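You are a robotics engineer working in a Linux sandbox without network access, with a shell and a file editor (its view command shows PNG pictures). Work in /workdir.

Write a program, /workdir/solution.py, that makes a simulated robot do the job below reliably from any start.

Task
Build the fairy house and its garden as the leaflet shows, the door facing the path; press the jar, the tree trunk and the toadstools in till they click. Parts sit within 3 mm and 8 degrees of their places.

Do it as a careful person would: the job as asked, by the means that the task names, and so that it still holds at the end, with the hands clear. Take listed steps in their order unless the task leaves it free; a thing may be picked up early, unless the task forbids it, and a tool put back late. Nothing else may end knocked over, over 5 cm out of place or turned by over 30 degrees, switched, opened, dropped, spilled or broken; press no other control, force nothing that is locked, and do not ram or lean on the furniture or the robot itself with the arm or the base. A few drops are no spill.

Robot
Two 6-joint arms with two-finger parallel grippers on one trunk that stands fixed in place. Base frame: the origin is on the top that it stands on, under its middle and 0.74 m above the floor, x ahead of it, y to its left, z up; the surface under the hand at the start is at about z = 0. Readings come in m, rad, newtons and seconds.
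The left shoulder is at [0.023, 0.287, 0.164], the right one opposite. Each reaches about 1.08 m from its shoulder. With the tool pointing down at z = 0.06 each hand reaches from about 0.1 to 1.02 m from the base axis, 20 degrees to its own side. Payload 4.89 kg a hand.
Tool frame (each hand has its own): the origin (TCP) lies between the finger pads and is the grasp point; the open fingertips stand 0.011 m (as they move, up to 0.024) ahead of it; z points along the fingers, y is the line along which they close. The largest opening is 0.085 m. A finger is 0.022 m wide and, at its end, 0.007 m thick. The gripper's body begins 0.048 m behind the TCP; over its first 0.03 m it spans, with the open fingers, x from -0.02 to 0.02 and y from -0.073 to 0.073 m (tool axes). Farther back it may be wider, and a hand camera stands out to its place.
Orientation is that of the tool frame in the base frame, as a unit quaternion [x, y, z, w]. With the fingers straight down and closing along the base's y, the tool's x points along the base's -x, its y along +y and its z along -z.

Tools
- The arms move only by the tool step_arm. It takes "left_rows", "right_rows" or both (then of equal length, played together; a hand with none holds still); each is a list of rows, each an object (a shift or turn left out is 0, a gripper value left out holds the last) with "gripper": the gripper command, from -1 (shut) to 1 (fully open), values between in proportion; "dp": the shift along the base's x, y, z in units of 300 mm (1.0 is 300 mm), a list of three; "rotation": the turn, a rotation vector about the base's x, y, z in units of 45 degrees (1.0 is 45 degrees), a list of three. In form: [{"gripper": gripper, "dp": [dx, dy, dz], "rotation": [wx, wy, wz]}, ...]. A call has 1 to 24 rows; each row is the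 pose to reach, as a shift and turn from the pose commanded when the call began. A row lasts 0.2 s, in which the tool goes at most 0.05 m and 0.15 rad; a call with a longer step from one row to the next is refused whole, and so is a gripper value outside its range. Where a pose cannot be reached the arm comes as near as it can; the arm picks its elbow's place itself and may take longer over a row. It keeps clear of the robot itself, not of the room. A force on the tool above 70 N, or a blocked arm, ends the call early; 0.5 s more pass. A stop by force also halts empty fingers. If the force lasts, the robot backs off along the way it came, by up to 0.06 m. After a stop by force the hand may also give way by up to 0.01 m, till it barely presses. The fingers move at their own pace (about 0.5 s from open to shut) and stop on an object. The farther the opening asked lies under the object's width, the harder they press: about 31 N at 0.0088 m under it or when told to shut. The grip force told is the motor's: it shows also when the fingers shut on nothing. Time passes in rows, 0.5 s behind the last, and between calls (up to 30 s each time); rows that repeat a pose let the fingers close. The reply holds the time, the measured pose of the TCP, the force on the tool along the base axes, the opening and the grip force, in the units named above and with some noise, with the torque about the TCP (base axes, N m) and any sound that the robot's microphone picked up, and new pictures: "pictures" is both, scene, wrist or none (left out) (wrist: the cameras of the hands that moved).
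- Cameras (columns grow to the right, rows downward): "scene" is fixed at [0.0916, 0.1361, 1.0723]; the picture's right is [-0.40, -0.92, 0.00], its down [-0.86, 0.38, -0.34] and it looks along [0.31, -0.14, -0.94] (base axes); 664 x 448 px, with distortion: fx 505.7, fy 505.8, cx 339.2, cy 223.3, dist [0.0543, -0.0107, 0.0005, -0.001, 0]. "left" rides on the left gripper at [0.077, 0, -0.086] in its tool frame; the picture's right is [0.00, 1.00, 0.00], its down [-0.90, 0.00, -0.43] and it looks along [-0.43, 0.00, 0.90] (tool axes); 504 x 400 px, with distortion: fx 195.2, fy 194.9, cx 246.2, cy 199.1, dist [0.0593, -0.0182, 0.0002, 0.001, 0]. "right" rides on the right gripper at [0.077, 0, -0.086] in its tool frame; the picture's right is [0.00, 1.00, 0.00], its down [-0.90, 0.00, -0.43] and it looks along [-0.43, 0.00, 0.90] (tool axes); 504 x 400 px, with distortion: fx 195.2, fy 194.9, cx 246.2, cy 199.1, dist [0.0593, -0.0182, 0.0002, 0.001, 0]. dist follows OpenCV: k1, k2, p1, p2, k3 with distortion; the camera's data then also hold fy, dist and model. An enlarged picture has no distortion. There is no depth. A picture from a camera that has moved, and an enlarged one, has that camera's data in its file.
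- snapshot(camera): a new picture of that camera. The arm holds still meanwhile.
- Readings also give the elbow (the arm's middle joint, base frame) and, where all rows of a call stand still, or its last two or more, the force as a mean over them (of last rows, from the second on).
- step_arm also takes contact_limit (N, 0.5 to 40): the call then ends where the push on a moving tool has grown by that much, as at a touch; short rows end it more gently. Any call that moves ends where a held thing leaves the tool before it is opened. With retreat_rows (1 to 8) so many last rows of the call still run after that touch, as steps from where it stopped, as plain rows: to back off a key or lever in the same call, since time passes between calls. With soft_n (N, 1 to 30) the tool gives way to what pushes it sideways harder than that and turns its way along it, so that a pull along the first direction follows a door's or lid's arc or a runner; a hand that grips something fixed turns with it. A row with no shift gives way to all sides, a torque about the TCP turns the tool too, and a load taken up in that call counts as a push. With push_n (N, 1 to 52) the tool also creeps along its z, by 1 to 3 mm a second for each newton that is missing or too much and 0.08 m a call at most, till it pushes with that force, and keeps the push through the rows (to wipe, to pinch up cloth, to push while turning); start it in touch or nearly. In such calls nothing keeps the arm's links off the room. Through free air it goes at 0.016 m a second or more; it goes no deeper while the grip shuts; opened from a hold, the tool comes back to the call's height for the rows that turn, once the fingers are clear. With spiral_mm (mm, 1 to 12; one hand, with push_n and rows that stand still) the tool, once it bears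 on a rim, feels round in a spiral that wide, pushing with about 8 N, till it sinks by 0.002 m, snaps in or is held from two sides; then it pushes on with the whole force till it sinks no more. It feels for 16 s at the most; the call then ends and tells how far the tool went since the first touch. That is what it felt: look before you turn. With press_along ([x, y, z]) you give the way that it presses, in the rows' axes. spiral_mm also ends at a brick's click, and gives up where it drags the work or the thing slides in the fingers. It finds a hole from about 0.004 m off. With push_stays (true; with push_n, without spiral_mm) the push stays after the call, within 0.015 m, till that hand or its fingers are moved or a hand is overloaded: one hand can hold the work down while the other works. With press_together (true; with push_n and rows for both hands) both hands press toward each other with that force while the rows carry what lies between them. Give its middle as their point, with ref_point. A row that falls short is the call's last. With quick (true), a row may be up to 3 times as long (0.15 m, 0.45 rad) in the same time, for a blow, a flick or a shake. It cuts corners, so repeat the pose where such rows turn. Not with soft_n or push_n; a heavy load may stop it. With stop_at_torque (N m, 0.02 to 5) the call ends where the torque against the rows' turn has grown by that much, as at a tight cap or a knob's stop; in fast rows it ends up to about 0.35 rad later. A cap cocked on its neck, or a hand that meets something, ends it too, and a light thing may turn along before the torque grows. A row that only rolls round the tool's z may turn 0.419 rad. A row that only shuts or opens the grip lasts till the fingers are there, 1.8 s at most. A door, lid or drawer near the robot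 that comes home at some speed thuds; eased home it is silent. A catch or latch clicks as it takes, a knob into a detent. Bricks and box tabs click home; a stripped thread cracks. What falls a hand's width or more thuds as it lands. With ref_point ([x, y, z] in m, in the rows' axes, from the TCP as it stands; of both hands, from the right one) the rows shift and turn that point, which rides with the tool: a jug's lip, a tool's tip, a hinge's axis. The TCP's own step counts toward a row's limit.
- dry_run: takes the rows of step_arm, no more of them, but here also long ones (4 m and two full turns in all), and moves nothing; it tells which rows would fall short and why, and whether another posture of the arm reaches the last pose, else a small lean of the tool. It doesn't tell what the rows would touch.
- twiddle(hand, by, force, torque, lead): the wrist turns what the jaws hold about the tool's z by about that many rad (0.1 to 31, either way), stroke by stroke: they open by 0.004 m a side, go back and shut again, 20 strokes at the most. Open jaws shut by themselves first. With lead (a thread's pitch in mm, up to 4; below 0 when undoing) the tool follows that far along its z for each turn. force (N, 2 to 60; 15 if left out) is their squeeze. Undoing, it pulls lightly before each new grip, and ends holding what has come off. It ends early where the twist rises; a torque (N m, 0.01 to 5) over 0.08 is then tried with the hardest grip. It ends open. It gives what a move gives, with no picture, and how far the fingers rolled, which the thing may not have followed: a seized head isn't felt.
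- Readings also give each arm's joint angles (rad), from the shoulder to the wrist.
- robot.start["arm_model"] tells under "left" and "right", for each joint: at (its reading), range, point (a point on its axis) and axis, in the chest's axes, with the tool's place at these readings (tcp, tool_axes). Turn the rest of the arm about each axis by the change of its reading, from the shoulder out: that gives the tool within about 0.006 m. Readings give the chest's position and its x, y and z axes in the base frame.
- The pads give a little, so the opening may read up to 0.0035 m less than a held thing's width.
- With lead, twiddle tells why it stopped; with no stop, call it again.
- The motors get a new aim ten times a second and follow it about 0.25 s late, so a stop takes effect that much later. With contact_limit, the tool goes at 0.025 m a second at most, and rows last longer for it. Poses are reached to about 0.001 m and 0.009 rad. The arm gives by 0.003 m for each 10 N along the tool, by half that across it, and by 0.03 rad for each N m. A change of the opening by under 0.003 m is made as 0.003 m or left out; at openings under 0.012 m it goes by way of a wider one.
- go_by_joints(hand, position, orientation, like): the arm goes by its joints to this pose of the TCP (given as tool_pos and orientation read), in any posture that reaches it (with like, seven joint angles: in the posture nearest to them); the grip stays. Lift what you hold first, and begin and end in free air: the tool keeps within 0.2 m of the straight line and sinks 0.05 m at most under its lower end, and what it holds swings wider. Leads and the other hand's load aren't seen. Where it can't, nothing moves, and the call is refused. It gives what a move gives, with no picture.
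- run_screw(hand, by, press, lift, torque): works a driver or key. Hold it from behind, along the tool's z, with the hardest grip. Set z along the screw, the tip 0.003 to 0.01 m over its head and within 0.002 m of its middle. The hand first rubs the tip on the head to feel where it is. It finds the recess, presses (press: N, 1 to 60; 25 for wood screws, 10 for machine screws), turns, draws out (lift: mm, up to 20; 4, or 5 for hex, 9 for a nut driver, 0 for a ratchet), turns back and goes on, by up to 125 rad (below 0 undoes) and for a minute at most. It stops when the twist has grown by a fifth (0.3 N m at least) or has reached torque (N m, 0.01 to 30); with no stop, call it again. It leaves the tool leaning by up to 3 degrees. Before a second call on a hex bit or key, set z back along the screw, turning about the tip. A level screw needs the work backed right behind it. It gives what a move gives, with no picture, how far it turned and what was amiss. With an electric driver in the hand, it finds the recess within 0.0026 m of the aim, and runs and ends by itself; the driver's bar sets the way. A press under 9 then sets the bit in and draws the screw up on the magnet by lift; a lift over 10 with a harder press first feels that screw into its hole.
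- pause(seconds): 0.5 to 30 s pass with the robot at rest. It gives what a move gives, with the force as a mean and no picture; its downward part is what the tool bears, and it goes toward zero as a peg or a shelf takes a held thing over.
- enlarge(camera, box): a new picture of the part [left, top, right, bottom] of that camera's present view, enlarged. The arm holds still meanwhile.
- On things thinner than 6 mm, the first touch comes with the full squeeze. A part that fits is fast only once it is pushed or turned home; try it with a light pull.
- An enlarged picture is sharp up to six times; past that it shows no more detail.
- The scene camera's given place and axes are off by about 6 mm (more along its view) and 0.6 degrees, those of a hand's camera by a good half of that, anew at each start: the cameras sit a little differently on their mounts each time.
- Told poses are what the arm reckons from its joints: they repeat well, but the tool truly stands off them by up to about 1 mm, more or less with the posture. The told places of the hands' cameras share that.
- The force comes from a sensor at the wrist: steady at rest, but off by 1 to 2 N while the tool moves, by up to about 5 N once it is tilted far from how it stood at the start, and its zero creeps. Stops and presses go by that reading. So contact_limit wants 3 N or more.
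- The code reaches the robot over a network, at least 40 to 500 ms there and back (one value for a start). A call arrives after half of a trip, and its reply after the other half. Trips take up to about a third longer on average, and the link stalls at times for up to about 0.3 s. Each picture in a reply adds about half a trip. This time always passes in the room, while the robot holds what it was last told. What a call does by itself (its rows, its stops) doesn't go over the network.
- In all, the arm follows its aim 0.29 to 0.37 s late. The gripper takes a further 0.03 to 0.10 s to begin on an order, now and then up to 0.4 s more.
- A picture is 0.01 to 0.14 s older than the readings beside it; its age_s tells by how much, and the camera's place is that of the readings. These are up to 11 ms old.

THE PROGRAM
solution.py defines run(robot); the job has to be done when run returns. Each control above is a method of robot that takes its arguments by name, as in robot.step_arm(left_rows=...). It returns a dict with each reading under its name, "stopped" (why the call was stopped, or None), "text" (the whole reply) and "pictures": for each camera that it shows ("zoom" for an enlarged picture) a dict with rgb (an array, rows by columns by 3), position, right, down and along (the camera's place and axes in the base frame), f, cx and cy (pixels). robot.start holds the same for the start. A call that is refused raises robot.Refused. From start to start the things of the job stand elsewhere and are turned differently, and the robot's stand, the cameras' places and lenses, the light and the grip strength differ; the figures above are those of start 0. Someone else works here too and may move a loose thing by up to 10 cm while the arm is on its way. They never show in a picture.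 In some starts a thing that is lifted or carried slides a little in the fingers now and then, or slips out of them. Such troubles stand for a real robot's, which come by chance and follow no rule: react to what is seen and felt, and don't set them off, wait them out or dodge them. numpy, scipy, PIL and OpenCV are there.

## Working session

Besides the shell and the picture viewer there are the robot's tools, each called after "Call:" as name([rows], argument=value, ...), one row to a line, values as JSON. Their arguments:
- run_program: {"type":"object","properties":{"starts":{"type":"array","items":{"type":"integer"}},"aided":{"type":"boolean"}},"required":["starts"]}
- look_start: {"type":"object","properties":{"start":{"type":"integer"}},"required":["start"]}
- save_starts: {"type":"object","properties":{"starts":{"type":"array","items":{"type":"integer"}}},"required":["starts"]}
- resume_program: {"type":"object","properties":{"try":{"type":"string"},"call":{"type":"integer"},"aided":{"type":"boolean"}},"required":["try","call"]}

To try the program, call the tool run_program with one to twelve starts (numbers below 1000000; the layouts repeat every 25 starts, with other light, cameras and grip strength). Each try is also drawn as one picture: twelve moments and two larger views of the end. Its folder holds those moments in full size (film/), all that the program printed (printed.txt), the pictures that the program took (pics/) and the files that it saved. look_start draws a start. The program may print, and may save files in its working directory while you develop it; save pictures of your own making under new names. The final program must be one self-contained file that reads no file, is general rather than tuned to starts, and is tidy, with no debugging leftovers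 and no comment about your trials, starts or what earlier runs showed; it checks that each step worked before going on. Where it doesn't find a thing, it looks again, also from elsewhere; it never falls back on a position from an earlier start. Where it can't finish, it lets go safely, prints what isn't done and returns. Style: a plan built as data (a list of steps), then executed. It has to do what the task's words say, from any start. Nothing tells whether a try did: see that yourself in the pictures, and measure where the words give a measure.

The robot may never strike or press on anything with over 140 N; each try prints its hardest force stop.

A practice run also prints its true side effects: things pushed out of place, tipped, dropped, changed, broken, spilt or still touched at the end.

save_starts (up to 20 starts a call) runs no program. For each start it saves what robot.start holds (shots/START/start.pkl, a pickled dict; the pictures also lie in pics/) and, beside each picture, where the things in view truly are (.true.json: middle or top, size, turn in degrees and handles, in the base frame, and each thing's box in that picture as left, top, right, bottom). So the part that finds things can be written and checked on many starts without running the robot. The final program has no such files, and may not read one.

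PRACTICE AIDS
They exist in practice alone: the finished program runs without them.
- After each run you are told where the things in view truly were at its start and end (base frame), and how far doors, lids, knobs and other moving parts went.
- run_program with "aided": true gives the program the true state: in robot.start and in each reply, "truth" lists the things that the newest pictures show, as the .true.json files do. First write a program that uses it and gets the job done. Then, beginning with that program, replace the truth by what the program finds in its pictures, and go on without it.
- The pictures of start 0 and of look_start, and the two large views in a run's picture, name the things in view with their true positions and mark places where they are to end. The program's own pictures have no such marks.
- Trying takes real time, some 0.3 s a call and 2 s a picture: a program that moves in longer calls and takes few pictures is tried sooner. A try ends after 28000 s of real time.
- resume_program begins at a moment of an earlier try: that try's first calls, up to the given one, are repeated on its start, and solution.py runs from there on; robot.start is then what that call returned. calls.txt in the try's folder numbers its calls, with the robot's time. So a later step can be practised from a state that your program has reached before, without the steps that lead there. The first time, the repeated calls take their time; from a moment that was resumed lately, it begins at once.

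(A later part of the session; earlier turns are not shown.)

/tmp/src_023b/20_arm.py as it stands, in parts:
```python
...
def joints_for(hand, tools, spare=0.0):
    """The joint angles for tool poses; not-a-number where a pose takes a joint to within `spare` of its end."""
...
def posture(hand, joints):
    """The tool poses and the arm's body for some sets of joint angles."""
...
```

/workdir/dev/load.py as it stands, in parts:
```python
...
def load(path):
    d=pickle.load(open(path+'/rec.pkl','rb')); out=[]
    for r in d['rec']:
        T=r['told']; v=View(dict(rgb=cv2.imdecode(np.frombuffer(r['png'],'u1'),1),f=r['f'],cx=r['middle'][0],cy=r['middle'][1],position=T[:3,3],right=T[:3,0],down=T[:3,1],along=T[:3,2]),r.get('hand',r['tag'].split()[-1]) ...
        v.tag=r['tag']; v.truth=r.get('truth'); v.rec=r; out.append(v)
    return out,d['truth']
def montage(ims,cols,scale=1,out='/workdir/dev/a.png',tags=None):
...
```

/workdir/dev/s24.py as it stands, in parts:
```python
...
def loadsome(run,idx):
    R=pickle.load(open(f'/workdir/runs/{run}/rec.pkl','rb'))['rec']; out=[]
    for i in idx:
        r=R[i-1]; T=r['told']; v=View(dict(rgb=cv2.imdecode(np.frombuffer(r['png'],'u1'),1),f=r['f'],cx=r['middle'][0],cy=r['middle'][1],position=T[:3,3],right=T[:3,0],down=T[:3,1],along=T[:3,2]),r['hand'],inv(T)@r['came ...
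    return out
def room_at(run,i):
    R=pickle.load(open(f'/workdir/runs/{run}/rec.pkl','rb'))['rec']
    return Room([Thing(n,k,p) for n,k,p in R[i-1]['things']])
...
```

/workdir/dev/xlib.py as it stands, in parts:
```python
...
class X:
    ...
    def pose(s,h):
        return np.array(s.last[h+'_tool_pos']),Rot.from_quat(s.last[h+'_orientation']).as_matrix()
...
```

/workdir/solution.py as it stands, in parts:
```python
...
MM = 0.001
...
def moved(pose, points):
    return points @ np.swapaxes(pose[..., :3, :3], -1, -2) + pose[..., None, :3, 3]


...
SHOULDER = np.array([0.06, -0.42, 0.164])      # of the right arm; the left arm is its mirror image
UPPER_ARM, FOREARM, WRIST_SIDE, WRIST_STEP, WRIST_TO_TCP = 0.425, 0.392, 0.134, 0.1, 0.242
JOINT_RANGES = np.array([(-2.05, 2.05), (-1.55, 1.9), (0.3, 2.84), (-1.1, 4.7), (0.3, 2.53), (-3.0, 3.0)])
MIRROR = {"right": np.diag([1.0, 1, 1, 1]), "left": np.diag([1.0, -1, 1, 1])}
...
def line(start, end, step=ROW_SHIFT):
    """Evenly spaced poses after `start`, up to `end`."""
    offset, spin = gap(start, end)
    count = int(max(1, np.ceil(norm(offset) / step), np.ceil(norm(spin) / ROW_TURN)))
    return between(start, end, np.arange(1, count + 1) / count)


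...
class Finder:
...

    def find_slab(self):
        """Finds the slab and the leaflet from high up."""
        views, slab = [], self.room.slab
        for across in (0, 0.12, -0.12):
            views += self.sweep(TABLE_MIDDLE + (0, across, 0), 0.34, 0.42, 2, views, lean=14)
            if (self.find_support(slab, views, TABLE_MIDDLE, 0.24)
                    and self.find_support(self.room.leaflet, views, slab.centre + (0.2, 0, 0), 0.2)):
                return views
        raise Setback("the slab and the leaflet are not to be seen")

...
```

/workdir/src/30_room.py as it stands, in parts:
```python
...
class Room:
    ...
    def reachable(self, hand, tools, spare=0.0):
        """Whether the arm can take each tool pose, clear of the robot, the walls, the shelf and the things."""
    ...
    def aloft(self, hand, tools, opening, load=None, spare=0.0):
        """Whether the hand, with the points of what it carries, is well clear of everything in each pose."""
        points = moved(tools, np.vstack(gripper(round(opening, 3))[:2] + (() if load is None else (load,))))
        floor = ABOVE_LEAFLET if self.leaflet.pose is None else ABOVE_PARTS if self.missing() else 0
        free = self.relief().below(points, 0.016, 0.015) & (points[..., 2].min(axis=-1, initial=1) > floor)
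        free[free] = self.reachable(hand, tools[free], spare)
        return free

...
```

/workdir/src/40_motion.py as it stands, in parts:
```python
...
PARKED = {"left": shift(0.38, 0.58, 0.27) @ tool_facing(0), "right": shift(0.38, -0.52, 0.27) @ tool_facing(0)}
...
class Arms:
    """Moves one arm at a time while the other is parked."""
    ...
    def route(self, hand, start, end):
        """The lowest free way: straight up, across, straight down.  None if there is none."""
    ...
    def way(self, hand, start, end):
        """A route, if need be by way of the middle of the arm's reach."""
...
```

View /workdir/dev/a.png

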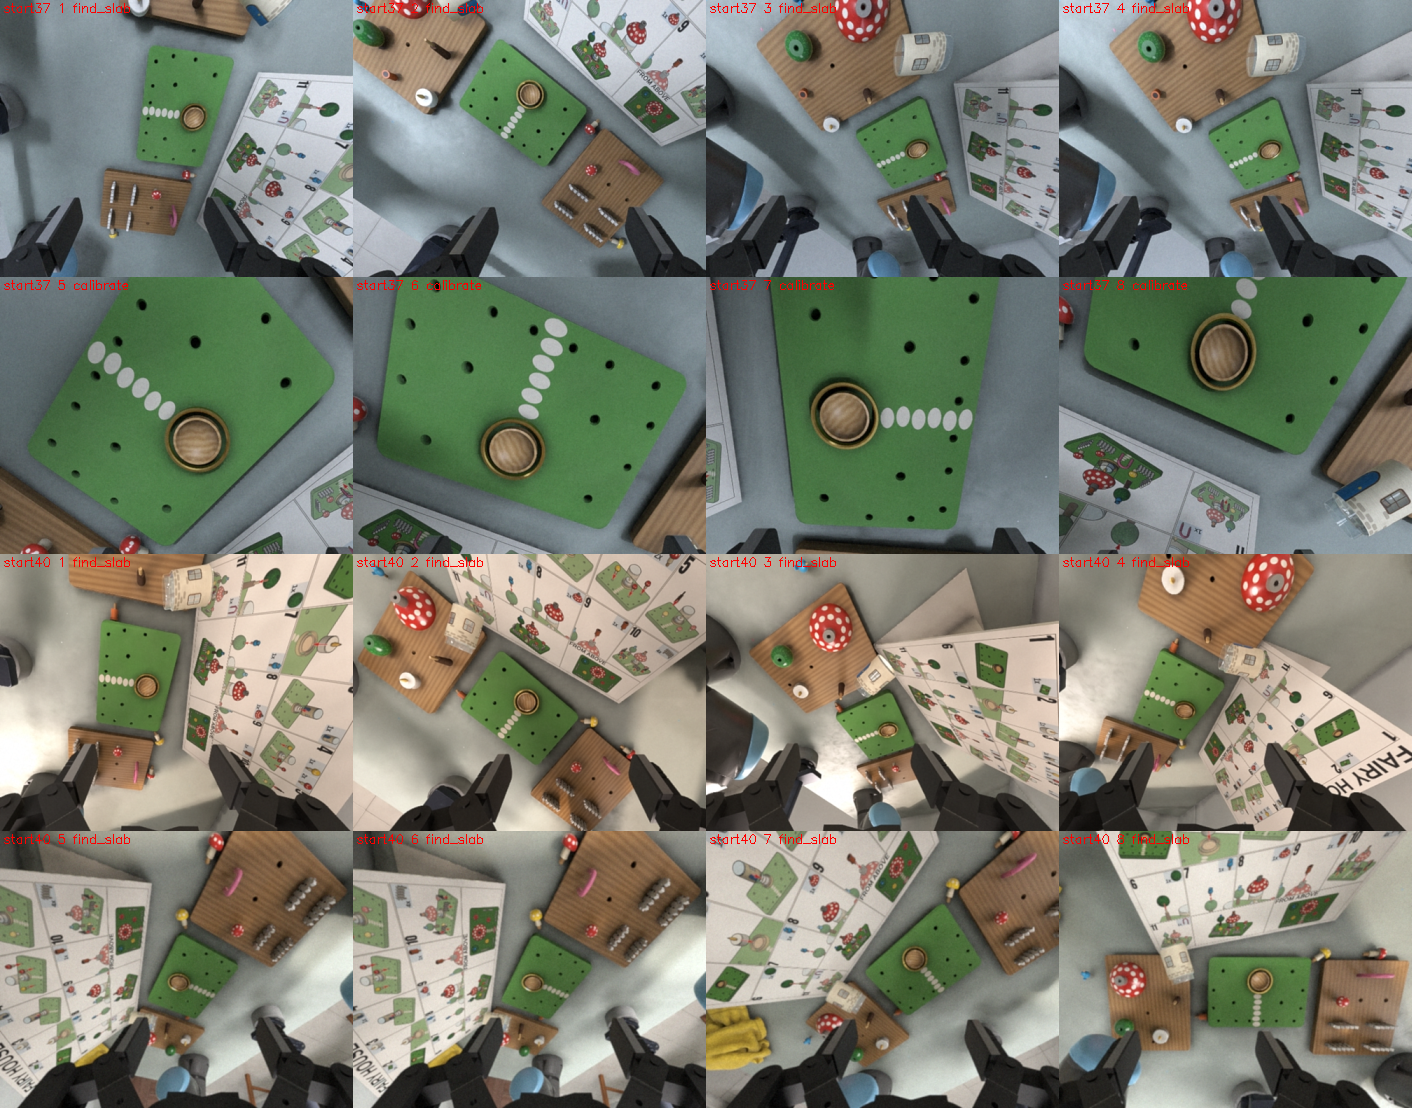

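```bash
cd /workdir; cat src/30_room.py; sed -n '/^class Eyes/,$p' src/50_view.py
```

```text
# ---------------------------------------------------------------- what the arms must keep clear of

CELL, MAP_CORNER, MAP_SIZE = 0.002, np.array([-0.3, -0.9]), (600, 950)
NEAREST_WALL, WALL_BEHIND_LEAFLET, SIDE_WALL = 0.685, 0.225, -0.69
SHELF_DEPTH, SHELF_HEIGHT = 0.235, 0.585
ABOVE_LEAFLET, ABOVE_PARTS, PERCH = 0.28, 0.115, 0.075
CAMERA_POLE = np.array([(x, 0.0, z, 0.06) for x in (-0.03, 0.02) for z in np.arange(0, 1.0, 0.06)])
FINGER_ROOM, UNDER_FINGERS = (0.002, 0.004, 0.006, 0.010), 0.0005
SPARE = 0.006                                   # the arm stays only where it has this much more room than it needs
UNDERSIDE = np.array([direction(a, lean) for a in range(0, 360, 45) for lean in (90, 135)] + [-UP])


class Relief:
    """A height map of the given things.  Whatever stays above it can also rise straight up."""

    def __init__(self, things):
        self.heights = np.zeros(MAP_SIZE, np.float32)
        self.grown = {0: self.heights}
        for thing in things:
            for piece in thing.pieces:
                if piece.faces is None:
                    self.add(piece, thing.pose)

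    def add(self, piece, pose):
        corners = (moved(pose, piece.points)[:, :2] - MAP_CORNER) / CELL
        low = np.clip(np.floor(corners.min(axis=0)), 0, MAP_SIZE).astype(int)
        high = np.clip(np.ceil(corners.max(axis=0)) + 1, 0, MAP_SIZE).astype(int)
        window = slice(low[0], high[0]), slice(low[1], high[1])
        planes = piece.planes @ inv(pose)
        room = -(np.moveaxis(np.mgrid[window], 0, -1) * CELL + MAP_CORNER) @ planes[:, :2].T - planes[:, 3]
        upper = planes[:, 2] > 1e-6
        top = (room[..., upper] / planes[upper, 2]).min(axis=-1)
        bottom = (room[..., ~upper] / np.minimum(planes[~upper, 2], -1e-6)).max(axis=-1)
        self.heights[window] = np.maximum(self.heights[window], np.where(bottom <= top, top, 0))

    def at(self, points, margin=0.0):
        """The greatest height within a margin of each point."""
        cells = round(margin / CELL)
        if cells not in self.grown:
            disc = np.hypot(*np.mgrid[-cells:cells + 1, -cells:cells + 1]) <= cells + 0.45
            self.grown[cells] = cv2.dilate(self.heights, disc.astype(np.uint8))
        index = np.clip(np.rint((points[..., :2] - MAP_CORNER) / CELL).astype(int), 0, np.subtract(MAP_SIZE, 1))
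        return self.grown[cells][index[..., 0], index[..., 1]]

    def below(self, points, margin, height):
        """Whether each set of points keeps a margin to the sides and a height above everything."""
        return (points[..., 2] >= self.at(points, margin) + height).all(axis=-1)


class Room:
    """The things whose places are known, the walls, and the robot itself."""

    def __init__(self, things):
        self.things = {thing.name: thing for thing in things}
        self.parts = [thing for thing in things if thing.kind not in SUPPORTS]
        self.slab, self.leaflet = self.things["slab"], self.things["leaflet"]
        self.held = None
        self.resting_arm = {}
        self.reliefs = {}
        self.random, self.whim = np.random.default_rng(0), 0.0

    def whims(self, count):
        """Chance costs that grow with each setback, so that a new attempt differs from the last."""
        return self.whim * self.random.random(count)

    def known(self, but=None):
        return [thing for thing in self.things.values() if thing.pose is not None and thing is not but]

    def missing(self):
        return [part for part in self.parts if part.pose is None and part is not self.held]

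    def neighbours(self, thing):
        """The loose parts that may be in the way of fingers that reach for a thing, the nearest first."""
        gaps = {part: norm(part.centre - thing.centre) - part.radius - thing.radius
                for part in self.known(thing) if part in self.parts and not part.built}
        return sorted((part for part in gaps if gaps[part] < 0.03), key=gaps.get)

    def relief_of(self, things):
        key = b"".join(thing.pose.tobytes() for thing in things)
        if key not in self.reliefs:
            self.reliefs = dict(list(self.reliefs.items())[-2:])
            self.reliefs[key] = Relief(things)
        return self.reliefs[key]

    def relief(self, but=None):
        return self.relief_of(self.known(but))

    def ground(self, place):
        """What a part at a place may rest on: the supports or, high up, what has been built."""
        perched = place[2] > PERCH
        return self.relief_of([thing for thing in self.known() if thing.kind in SUPPORTS or thing.built and perched])

    def settled(self, thing, pose):
        """The pose of a lying part with a slight gap between it and the ground taken out."""
        points = moved(pose, thing.points)
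        above = np.min(points[:, 2] - self.ground(points[0]).at(points))
        return shift(z=-above) @ pose if pose[2, 2] < 0.9 and abs(above) < 0.0022 else pose

    def reachable(self, hand, tools, spare=0.0):
        """Whether the arm can take each tool pose, clear of the robot, the walls, the shelf and the things."""
        joints = joints_for(hand, tools, 8 * spare)
        free = ~np.isnan(joints[:, 0])
        if free.any():
            body = posture(hand, joints[free])[1]
            wall = NEAREST_WALL if self.leaflet.pose is None else self.leaflet.pose[0, 3] + WALL_BEHIND_LEAFLET
            x, y, z, radius = np.moveaxis(np.hstack(body) + (0, 0, 0, spare), -1, 0)
            shelf = (x + radius > wall - SHELF_DEPTH) & (z + radius > SHELF_HEIGHT)
            good = ~(shelf | (x + radius > wall - 0.02) | (y - radius < SIDE_WALL)).any(axis=1)
            good &= apart(np.hstack([body.links, body.hand]), body.root) > 0.037 + spare
            good &= apart(np.hstack(body[1:]), self.resting_arm[OTHER[hand]]) > 0.066 + spare
            good &= apart(np.hstack(body[1:]), CAMERA_POLE) > 0.034 + spare
            good &= apart(body.root, CAMERA_POLE) > 0.03 + spare
            low = np.hstack([body.elbow, body.links, body.heel])[:, :, None]
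            under = (low[..., :3] + low[..., 3:] * UNDERSIDE).reshape(len(low), -1, 3)
            free[free] = good & self.relief().below(under, 0.018 + spare, 0.014 + spare)
        return free

    def finger_room(self, hand, tools, opening, but=None, spare=SPARE):
        """The sideways room that the fingers have in each tool pose; 0 where they cannot come down to it."""
        fingers, body, _ = gripper(round(opening, 3))
        relief = self.relief(but)
        free = ~np.isnan(joints_for(hand, tools)[:, 0])
        free[free] = relief.below(moved(tools[free], fingers), FINGER_ROOM[0], UNDER_FINGERS)
        free[free] = relief.below(moved(tools[free], body), 0.006, 0.005)
        for lift in (0, 0.04, 0.08):
            free[free] = self.reachable(hand, shift(z=lift) @ tools[free], spare)
        room = np.zeros(len(tools))
        points = moved(tools[free], fingers)
        room[free] = np.max([margin * relief.below(points, margin, UNDER_FINGERS) for margin in FINGER_ROOM], axis=0)
        return room

    def aloft(self, hand, tools, opening, load=None, spare=0.0):
        """Whether the hand, with the points of what it carries, is well clear of everything in each pose."""
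        points = moved(tools, np.vstack(gripper(round(opening, 3))[:2] + (() if load is None else (load,))))
        floor = ABOVE_LEAFLET if self.leaflet.pose is None else ABOVE_PARTS if self.missing() else 0
        free = self.relief().below(points, 0.016, 0.015) & (points[..., 2].min(axis=-1, initial=1) > floor)
        free[free] = self.reachable(hand, tools[free], spare)
        return free

    def hover(self, hand, tool, opening, load=None):
        """The lowest pose straight above a tool pose in which the hand is well clear of everything."""
        tools = np.array([shift(z=height) @ tool for height in np.arange(0.016, 0.3, 0.004)])
        for tool in tools[self.aloft(hand, tools, opening, load)]:
            return shift(z=0.002) @ tool
        raise Setback("there is no room for the hand above the place")

    def in_sight(self, hand, tools, target, radius):
        """Whether the arms leave the hand's camera a free view of a ball, from each of some reachable tool poses."""
        along = np.linspace(0, 0.9, 10)[:, None]
        cone = target + along * ((tools @ CAMERA)[:, None, :3, 3] - target)
        cone = np.dstack([cone, np.broadcast_to(min(radius, 0.03) * (1 - along), (len(tools), 10, 1))])
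        arm = np.hstack(posture(hand, joints_for(hand, tools))[1][:-1])
        return (apart(cone, arm) > 0) & (apart(cone, self.resting_arm[OTHER[hand]]) > 0)

    def free_spots(self, thing, count):
        """Level places, well apart, where the thing can be put down with the most room round it."""
        relief, middle = self.relief(thing), self.slab.centre
        spots = np.array(list(product(np.arange(0.18, self.leaflet.pose[0, 3], 0.015),
                                      middle[1] + np.arange(-0.36, 0.36, 0.015), [0.0])))
        spots[:, 2] = relief.at(spots)
        radii = np.arange(0.004, 0.11, 0.008)
        rises = relief.at(spots[:, None, None] + radii[:, None, None] * np.c_[circle(48), np.zeros(48)], 0.004)
        rises = rises - spots[:, 2, None, None]
        level = (np.abs(rises[:, radii < thing.radius + 0.01]) < 0.001).all(axis=(1, 2)) & (spots[:, 2] < 0.025)
        level &= from_shoulders(spots) > CRAMPED
        crowding = np.clip(rises.max(axis=2) / 0.03, 0, 1) @ (0.004 / radii)
        cost = 3 * crowding + 2 * norm(spots - thing.centre, axis=1) + 2 * norm(spots - middle, axis=1)
        chosen = []
        for spot in spots[level][np.argsort(cost[level])]:
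            if len(chosen) < count and all(norm(spot - other) > 0.05 for other in [thing.centre, *chosen]):
                chosen.append(spot)
        return chosen


class Eyes:
    def __init__(self, robot, arms):
        self.robot, self.arms, self.room = robot, arms, arms.room
        self.mounts = {hand: np.eye(4) for hand in PARKED}

    def shoot(self, hand, target, radius):
        """An enlarged picture of the ball round a target, from where the hand is."""
        lens, tool = self.robot.start["pictures"][hand], self.arms.tool(hand)
        local = moved(inv(tool @ CAMERA), target)[0]
        half = np.clip(lens["f"] * radius / local[2], PICTURE[1] / 12, PICTURE[1] / 2) * PICTURE / PICTURE[1]
        middle = np.clip(local[:2] / local[2] * lens["f"] + (lens["cx"], lens["cy"]), half, PICTURE - half)
        box = [int(round(edge)) for edge in (*(middle - half), *(middle + half))]
        picture = self.robot.enlarge(camera=hand, box=box)["pictures"]["zoom"]
        return View(picture, hand, self.mounts[hand], tool, self.arms.opening(hand))

    def viewpoint(self, hand, target, radius, distance, taken=(), lean=27, thing=None):
        """A free tool pose for seeing a target: from a new side, at about this lean, and with little travel."""
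        sides = np.array(LEANS)
        cost = np.abs(angle(sides, UP) - lean) / 15 + 2 * self.room.whims(len(sides))
        for view in taken:
            cost = cost + np.maximum(0, 48 - angle(sides, view.eye - target)) / 6
        sight = target + sides[:, None] * np.arange(0.012, 0.25, 0.004)[:, None]
        cost = cost + 3 * sum(~self.room.relief(thing).below(sight, margin, 0) for margin in (0, 0.01))
        tools, costs = [], []
        for (way, way_cost), farther in product(zip(sides, cost), (0, 0.03, 0.06, 0.1)):
            cameras = shift(*(target + way * (distance + farther))) @ LOOKS @ shift(*-CAMERA[:3, 3])
            local = -way @ (cameras @ CAMERA)[:, :3, :3]
            spread = np.degrees(np.arctan(radius / (distance + farther)))
            across, down = np.degrees(np.arctan2(local[:, :2], local[:, 2:])).T
            framed = (down + min(spread, 22) < 6) & (down > -32) & (np.abs(across) < max(40 - spread, 14))
            tools.append(cameras[framed])
            costs.append((way_cost + 20 * farther + np.abs(across) / 40 + np.abs(down + 14) / 40)[framed])
        tools, costs = np.concatenate(tools), np.concatenate(costs)
        travel = joints_for(hand, tools) - joints_for(hand, self.arms.tool(hand))
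        costs = costs + np.nan_to_num(norm(travel, axis=1), nan=99) + angle(tools[:, :3, 2], -UP) / 40
        for best in islice(self.usable(hand, tools, np.argsort(costs), target, radius), 8):
            if self.arms.way(hand, self.arms.tool(hand), tools[best]) is not None:
                return tools[best], costs[best]
        return None, np.inf

    def usable(self, hand, tools, order, target, radius):
        """Goes through the numbers of the tool poses that are free and have the target in sight."""
        for batch in np.array_split(order, len(order) // 50 + 1):
            for opening in (WIDEST, 0):
                batch = batch[self.room.aloft(hand, tools[batch], opening, spare=SPARE)]
            if len(batch):
                yield from batch[self.room.in_sight(hand, tools[batch], target, radius)]

    def look(self, hand, target, radius, distance=0.22, **wishes):
        """Goes to a viewpoint and takes a picture; the other hand takes over if this one cannot get there."""
        tool, cost = self.viewpoint(hand, target, radius, distance, **wishes)
        if cost > 9:
            other_tool, other_cost = self.viewpoint(OTHER[hand], target, radius, distance, **wishes)
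            if other_cost + 4 < cost:
                hand, tool = OTHER[hand], other_tool
        if tool is None:
            raise Setback("no camera can be brought to see the place")
        self.arms.go(hand, tool)
        self.arms.grip(hand, WIDEST)
        return self.shoot(hand, target, radius)
```

```bash
cd /workdir/dev; cat > s44.py <<'EOF'
from s24 import *
R=pickle.load(open('/workdir/runs/026_start37/rec.pkl','rb'))['rec']
room=room_at('026_start37',11)
print([t for r in R[:4] for t in r['truth'] if 'leaf' in t['name']][:1], room.leaflet.pose[:3,3])
class Rb: start={'left_width':.085,'right_width':.085}
arms=Arms(Rb,room); arms.active='left'
P=PARKED['left']
print('parked ok',room.aloft('left',P[None],.085),room.reachable('left',P[None]))
for i in range(4,11):
    T=R[i]['tool']; print(i+1,T[:3,3].round(3),joints_for('left',T).round(2),room.aloft('left',T[None],.085),arms.way('left',T,P) is not None,[arms.route('left',R[10]['tool'],T) is not None])
for h in PARKED: 
    b=posture(h,joints_for(h,PARKED[h][None]))[1]; x=np.hstack(b)[0]; print(h,'max x',(x[:,0]+x[:,3]).max())
R=pickle.load(open('/workdir/runs/026_start40/rec.pkl','rb'))['rec']
print([t for r in R[:4] for t in r['truth'] if 'leaf' in t['name']][:1])
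EOF
python3 s44.py; cat ../src/45_colour.py; grep -h "mapped leaflet" ../runs/02[46]*/log.txt | cut -c8-70 | tr '\n' ';'; grep -h "hunch leaflet" ../runs/02[46]*/log.txt | awk '{print $4}' | tr '\n' ' '
```

```text
[] [ 5.44037289e-01 -4.23454711e-02  1.94202316e-09]
parked ok [ True] [ True]
5 [0.453 0.065 0.192] [ 0.47  0.12  1.85  1.97  1.56 -0.31] [ True] True [False]
6 [0.403 0.088 0.193] [ 0.49 -0.    1.98  1.97  1.58  0.92] [ True] True [False]
7 [0.391 0.066 0.192] [0.54 0.01 1.97 1.99 1.57 2.2 ] [ True] True [False]
8 [0.534 0.088 0.193] [0.38 0.23 1.71 1.94 1.58 0.82] [ True] True [False]
9 [0.418 0.235 0.291] [ 0.29 -0.25  1.97  1.78  1.82  1.33] [ True] True [False]
10 [0.468 0.495 0.243] [-0.64  0.03  1.77  1.32  1.37  0.36] [ True] True [False]
11 [0.3   0.363 0.319] [nan nan nan nan nan nan] [False] False [False]
left max x 0.4266182201224855
right max x 0.4275570797287986
[]
# ---------------------------------------------------------------- colours

# Mean and spread of redness, blueness and brightness, as `tints` measures them.
COLOURS = {
    "table": ((-0.03, -0.03, 0.05), (0.05, 0.055, 0.33)),
    "wood": ((0.24, -0.31, -0.07), (0.055, 0.08, 0.3)),
    "lawn": ((-0.35, -0.55, -0.15), (0.07, 0.08, 0.33)),
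    "white": ((0.03, -0.04, 0.48), (0.05, 0.055, 0.28)),
    "cream": ((0.06, -0.14, 0.28), (0.05, 0.055, 0.28)),
    "clay": ((0.56, -0.46, -0.4), (0.1, 0.15, 0.45)),
    "bark": ((0.27, -0.18, -0.88), (0.07, 0.08, 0.3)),
    "dark": ((-0.2, -0.3, -1.5), (0.3, 0.3, 0.45)),
    "leaf": ((-0.48, -0.62, -0.6), (0.2, 0.15, 0.38)),
    "red": ((1.0, -0.1, -0.35), (0.25, 0.12, 0.4)),
    "yellow": ((0.18, -0.95, 0.1), (0.08, 0.28, 0.33)),
    "blue": ((-0.67, 0.25, -0.16), (0.22, 0.08, 0.35)),
    "pink": ((0.57, 0.19, 0.09), (0.1, 0.08, 0.35)),
}
COLOUR_INDEX = {name: index for index, name in enumerate(COLOURS)}
COLOUR_INDEX.update(grey=COLOUR_INDEX["table"], paper=COLOUR_INDEX["white"], peg=COLOUR_INDEX["wood"])
MEANS, SPREADS = np.array(list(COLOURS.values()), np.float32).swapaxes(0, 1)
GROUNDS = [COLOUR_INDEX[name] for name in ("table", "wood", "lawn")]
PASSES_FOR = np.eye(len(COLOURS), dtype=np.float32)      # white takes on the tint of what is near it
PASSES_FOR[[COLOUR_INDEX["cream"], COLOUR_INDEX["table"]], COLOUR_INDEX["white"]] = 0.8, 0.3
OPPONENT = np.array([[0.33, 1.0, -0.5], [0.34, -1.0, -0.5], [0.33, 0.0, 1.0]], np.float32)


def tints(rgb):
    red, green, blue = np.moveaxis(np.log(rgb + np.float32(8)), -1, 0)
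    return np.stack([red - green, blue - green, (red + green + blue) / 3], axis=-1)


mapped leaflet [533.5, 167.0, 132.5] tilt 0 dir 5 yaw -92;mapped leaflet [631.6, 67.9, 132.5] tilt 0 dir 22 yaw -90;mapped leaflet [606.2, 146.6, 132.5] tilt 0 dir 4 yaw -86;mapped leaflet [612.4, 144.8, 132.5] tilt 0 dir 9 yaw -89;mapped leaflet [557.8, -63.7, 132.5] tilt 0 dir 3 yaw -87;mapped leaflet [525.5, 0.7, 132.5] tilt 0 dir -15 yaw -90;mapped leaflet [582.9, 89.7, 132.5] tilt 0 dir 22 yaw -89;mapped leaflet [563.5, -63.7, 132.5] tilt 0 dir -50 yaw -92;mapped leaflet [625.1, 100.0, 132.5] tilt 0 dir 12 yaw -90;mapped leaflet [635.6, -48.3, 132.5] tilt 0 dir -28 yaw -92;mapped leaflet [574.2, -50.0, 132.5] tilt 0 dir -48 yaw -87;mapped leaflet [577.9, 37.9, 132.5] tilt 0 dir -10 yaw -94;mapped leaflet [582.4, 42.4, 132.5] tilt 0 dir -5 yaw -89;mapped leaflet [617.3, 186.8, 132.5] tilt 0 dir 48 yaw -91;mapped leaflet [627.6, 56.1, 132.5] tilt 0 dir -41 yaw -89;mapped leaflet [583.9, -47.9, 132.5] tilt 0 dir 57 yaw -90;mapped leaflet [627.8, 146.6, 132.5] tilt 0 dir 52 yaw -94;mapped leaflet [515.3, 27.9, 132.5] tilt 0 dir -22 yaw -90;mapped leaflet [581.2, 79.4, 132.5] tilt 0 dir 39 yaw -87;mapped leaflet [623.6, -70.4, 132.5] tilt 0 dir -32 yaw -85;mapped leaflet [632.9, 150.0, 132.5] tilt 0 dir 24 yaw -91;mapped leaflet [583.8, 16.8, 132.5] tilt 0 dir -44 yaw -90;0.51 0.32 0.41 0.45 0.29 0.29 0.32 0.30 0.36 0.32 0.30 0.25 0.27 0.24 0.46 0.18 0.42 0.29 0.62 0.29 0.36 0.29 0.19 0.19 0.27 0.20 0.20 0.20 0.16 0.15 0.18 0.25 0.34 0.47 0.30 
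```

```bash
cd /workdir; sed -n 1,84p src/10_shapes.py; sed -n '/^def joints_for/,/^def apart/p' src/20_arm.py | head -50; sed -n '/^class View/,/^class Eyes/p' src/50_view.py
```

```text
# ---------------------------------------------------------------- shapes (millimetres)

@dataclass(eq=False)
class Piece:
    """A convex piece of one colour.  A piece with `faces` is a print on a surface that faces that way."""
    colour: str
    points: np.ndarray
    faces: np.ndarray = None

    @cached_property
    def planes(self):
        return np.unique(ConvexHull(self.points).equations.round(7), axis=0)

    @cached_property
    def middle(self):
        return (self.points.min(axis=0) + self.points.max(axis=0)) / 2

    @cached_property
    def size(self):
        return np.ptp(self.points, axis=0).max()

    def wire(self, pitch):
        """Points along the edges, about a pitch apart."""
        edges = np.unique(np.sort(ConvexHull(self.points).simplices[:, [0, 1, 1, 2, 2, 0]].reshape(-1, 2)), axis=0)
        points = np.vstack([np.linspace(a, b, int(norm(b - a) / pitch) + 2) for a, b in self.points[edges]])
        return points[np.unique(np.rint(1.5 * points / pitch), axis=0, return_index=True)[1]]

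    def contains(self, points, slack=0.0):
        return (points @ self.planes[:, :3].T + self.planes[:, 3] < slack).all(axis=-1)


def circle(count):
    angles = np.arange(count) * 2 * np.pi / count
    return np.c_[np.cos(angles), np.sin(angles)]


def lathe(colour, *profile, at=(0, 0)):
    """A solid of revolution from (radius, height) pairs."""
    rim = circle(48 if max(profile)[0] > 12 else 24)
    return Piece(colour, np.vstack([np.c_[at + r * rim, np.full(len(rim), h)] for r, h in profile]) * MM)


def arc(radius, height, middle, start=-90, end=90):
    """The (radius, height) pairs along an ellipse, between two latitudes."""
    return [(radius * np.cos(a), middle + height * np.sin(a)) for a in np.radians(np.linspace(start, end, 11))]


def solid(colour, corners):
    return Piece(colour, np.array(list(corners), float) * MM)


def picket(x):
    outline = [(-3.6, 11), (3.6, 11), (3.6, 39), (0, 44), (-3.6, 39)]
    return solid("white", [(x + across, y, z) for across, z in outline for y in (-3.15, 3.15)])


def plate(colour, length, width, height, corner):
    rim = corner * circle(32)
    rim += np.sign(rim + 1e-6) * [length / 2 - corner, width / 2 - corner]
    return solid(colour, [(*p, z) for p in rim for z in (0, height)])


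def spot(colour, radii, height, at=(0, 0), faces=UP):
    return Piece(colour, np.c_[at + circle(48) * radii, np.full(48, height)] * MM, faces)


def peg(radius, x=0):
    return lathe("peg", (radius - 0.8, 0), (radius, 1), (radius, 11), at=(x, 0))


def toadstool(colour):
    return [peg(4), lathe("cream", (6.6, 11), (5.6, 28.6)),
            lathe(colour, (12.6, 28.6), (13.05, 31.5), (12, 35.3), (10.1, 38.6), (7, 41.1), (3, 42.3))]


def hoop(radius, height, tube):
    """A half ring of tube that stands in the x-z plane."""
    rings = [moved(shift(z=height) @ turn("y", -a), np.insert(tube * circle(16) + (radius, 0), 2, 0, axis=1))
             for a in range(0, 181, 20)]
    return [Piece("pink", np.vstack(pair) * MM) for pair in zip(rings, rings[1:])]


STOOL_SEATS = [(-58, -22), (58, -22), (78, 53)]
TRUNK_SEAT, RING = (-86, 54), (0, 30)
def joints_for(hand, tools, spare=0.0):
    """The joint angles for tool poses; not-a-number where a pose takes a joint to within `spare` of its end."""
    tools = MIRROR[hand] @ tools @ MIRROR[hand]
    x, z = tools[..., :3, 0], tools[..., :3, 2]
    wrist = tools[..., :3, 3] - WRIST_TO_TCP * z - SHOULDER
    with np.errstate(invalid="ignore"):
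        out = norm(wrist[..., :2], axis=-1)
        swing = np.arctan2(wrist[..., 1], wrist[..., 0]) - np.arcsin(WRIST_SIDE / np.where(out > 0.16, out, np.nan))
        ahead, side = arm_plane(swing)
        lean = np.arctan2(-np.sum(z * ahead, -1), -z[..., 2])
        step = np.cos(lean)[..., None] * ahead - np.sin(lean)[..., None] * UP
        reach = wrist - WRIST_STEP * step
        far, high = np.sum(reach * ahead, -1), reach[..., 2]
        elbow = np.arccos((far ** 2 + high ** 2 - UPPER_ARM ** 2 - FOREARM ** 2) / (2 * UPPER_ARM * FOREARM))
        lift = np.arctan2(far, high) - np.arctan2(FOREARM * np.sin(elbow), UPPER_ARM + FOREARM * np.cos(elbow))
        roll = np.arctan2(np.sum(x * np.cross(step, z), -1), -np.sum(x * step, -1))
        joints = np.stack([swing, lift, elbow, lift + elbow - lean, np.arccos(np.sum(z * side, -1)), roll], -1)
    within = ((joints >= JOINT_RANGES[:, 0] + spare) & (joints <= JOINT_RANGES[:, 1] - spare)).all(axis=-1)
    return np.where(within[..., None], joints, np.nan)


def posture(hand, joints):
    """The tool poses and the arm's body for some sets of joint angles."""
    swing, lift, elbow, bend, sway, roll = joints.T[..., None]
    ahead, side = arm_plane(swing[:, 0])
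    upper = np.sin(lift) * ahead + np.cos(lift) * UP
    fore = np.sin(lift + elbow) * ahead + np.cos(lift + elbow) * UP
    lean = lift + elbow - bend
    step = np.cos(lean) * ahead - np.sin(lean) * UP
    z = np.cos(sway) * side - np.sin(sway) * (np.cos(lean) * UP + np.sin(lean) * ahead)
    x = np.sin(roll) * np.cross(step, z) - np.cos(roll) * step
    y = np.cross(z, x)
    base = SHOULDER + 0 * z
    knee = base + UPPER_ARM * upper + FOREARM * fore
    wrist = knee + WRIST_SIDE * side + WRIST_STEP * step
    tcp = wrist + WRIST_TO_TCP * z
    tools = np.tile(np.eye(4), (len(z), 1, 1))
    tools[:, :3] = np.stack([x, y, z, tcp], -1)

    def balls(*rods):
        chain = [np.c_[a + t * (b - a), np.full(len(z), r)] for a, b, r, n in rods for t in np.linspace(0, 1, n)]
        return np.stack(chain, axis=1) @ MIRROR[hand]

    return MIRROR[hand] @ tools @ MIRROR[hand], Body(
        root=balls((base - 0.13 * UP, base + 0.02 * UP, 0.06, 5),
                   (base + 0.038 * side, base + 0.158 * side, 0.06, 4),
                   (base + 0.138 * side, base + 0.138 * side + UPPER_ARM * upper, 0.05, 14)),
        elbow=balls((knee - FOREARM * fore, knee - 0.27 * fore, 0.045, 4)),
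        links=balls((knee - 0.23 * fore, knee - 0.03 * fore, 0.042, 6),
                    (knee - 0.013 * side, knee + 0.127 * side, 0.04, 5),
class View:
    """An undistorted picture from a hand's camera, with the pose of the camera and of the hand."""

    def __init__(self, picture, hand, mount, tool, opening):
        self.rgb = np.asarray(picture["rgb"], np.uint8)
        self.focal, self.middle = picture["f"], np.array([picture["cx"], picture["cy"]])
        self.told = shift(*picture["position"])
        self.told[:3, :3] = np.c_[picture["right"], picture["down"], picture["along"]]
        self.camera = self.told @ mount
        self.hand, self.tool, self.opening = hand, tool, opening
        self.smooth = cv2.GaussianBlur(self.rgb.astype(np.float32), (0, 0), 0.9)
        self.size = np.array(self.rgb.shape[1::-1])
        self.spread = np.degrees(np.arctan(norm(self.size) / 2 / self.focal))
        self.cast = np.zeros(3, np.float32)
        self.balance(self.smooth[::8, ::8].reshape(-1, 3))

    def balance(self, sample):
        """Finds the picture's colour cast and exposure from the large surfaces in it."""
        self.cast[2] = np.median(tints(sample)[:, 2])
        for _ in range(3):
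            chances = self.likeness(sample)[:, GROUNDS, None]
            off = tints(sample)[:, None] - self.cast - MEANS[GROUNDS]
            self.cast += np.sum(chances * off, axis=(0, 1)) / (chances.sum() + 0.1 * len(sample))

    @property
    def eye(self):
        return self.camera[:3, 3]

    def project(self, points):
        local = (points - self.eye) @ self.camera[:3, :3]
        return local[..., :2] / np.maximum(local[..., 2:], 0.01) * self.focal + self.middle

    def shows(self, pixels, border=2):
        return ((pixels > border) & (pixels < self.size - 1 - border)).all(axis=-1)

    def ray(self, pixels):
        return np.insert((pixels - self.middle) / self.focal, 2, 1.0, axis=-1) @ self.camera[:3, :3].T

    def likeness(self, rgb):
        """For each pixel, the chance that it shows each of the colours."""
        seen, weights = tints(rgb).reshape(-1, 3) - self.cast, SPREADS ** -2
        off = seen ** 2 @ weights.T - 2 * seen @ (MEANS * weights).T + np.sum(MEANS ** 2 * weights, axis=1)
        odds = (1 + off / 6) ** -4.5 / SPREADS.prod(axis=1)
        return (odds @ PASSES_FOR / odds.sum(axis=1, keepdims=True)).reshape(*rgb.shape[:-1], -1)


class Eyes:
```

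```bash
cd /workdir/dev; cat > s45.py <<'EOF'
from s24 import *
import solution as S
R=pickle.load(open('/workdir/runs/026_start37/rec.pkl','rb'))['rec']
print(JOINT_RANGES.round(2).tolist()); T=R[10]['tool']; S.JOINT_RANGES=JOINT_RANGES*0+(-9,9); print(T.round(3),S.joints_for('left',T), 'out',norm((MIRROR['left']@T@MIRROR['left'])[:3,3]-WRIST_TO_TCP*(MIRROR['left']@T@MIRROR['left'])[:3,2]-SHOULDER))
w=(MIRROR['left']@T@MIRROR['left']); print(norm((w[:3,3]-WRIST_TO_TCP*w[:3,2]-SHOULDER)[:2]))
ims=[]
for run in ('024_start42','026_start45','024_start41','026_start29'):
    R=pickle.load(open(f'/workdir/runs/{run}/rec.pkl','rb'))['rec']; L=[t[2] for t in R[-1]['things'] if t[0]=='leaflet'][0]
    u,v=np.meshgrid(np.linspace(-210,210,840),np.linspace(.5,.0,300)); P=moved(L,np.stack([u,135*v,265*v],-1).reshape(-1,3)*MM); S_=[]
    for r in R[:20]:
        C=r['camera']; loc=(P-C[:3,3])@C[:3,:3]; px=loc[:,:2]/loc[:,2:]*r['f']+r['middle']
        ok=((px>0)&(px<(503,399))).all(1)&(loc[:,2]>0)
        if r['tag'].startswith('find_slab') or ok.mean()<.05: continue
        im=cv2.remap(cv2.imdecode(np.frombuffer(r['png'],'u1'),1),px.reshape(300,840,2).astype('f4'),None,cv2.INTER_CUBIC).astype('f4'); im[~ok.reshape(300,840)]=np.nan; S_.append(im)
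    im=np.nan_to_num(np.nanmedian(S_,0)).clip(0,255).astype('u1')
    for x in range(20,840,100): cv2.line(im,(x,0),(x,8),(255,0,0)); cv2.putText(im,str(x//2-210),(x,20),0,.4,(255,0,0))
    for y in range(0,300,60): cv2.line(im,(0,y),(8,y),(255,0,0)); cv2.putText(im,'%.1f'%(.5-y/600),(10,y+4),0,.4,(255,0,0))
    ims.append(im)
montage(ims,2)
EOF
python3 s45.py 2>&1 | grep -v -i warn
```

```text
  im=np.nan_to_num(np.nanmedian(S_,0)).clip(0,255).astype('u1')
[[-2.05, 2.05], [-1.55, 1.9], [0.3, 2.84], [-1.1, 4.7], [0.3, 2.53], [-3.0, 3.0]]
[[-0.813 -0.343  0.471  0.3  ]
 [-0.3    0.939  0.166  0.363]
 [-0.499 -0.006 -0.866  0.319]
 [ 0.     0.     0.     1.   ]] [nan nan nan nan nan nan] out 0.39780500110210587
0.15964392834102847
```

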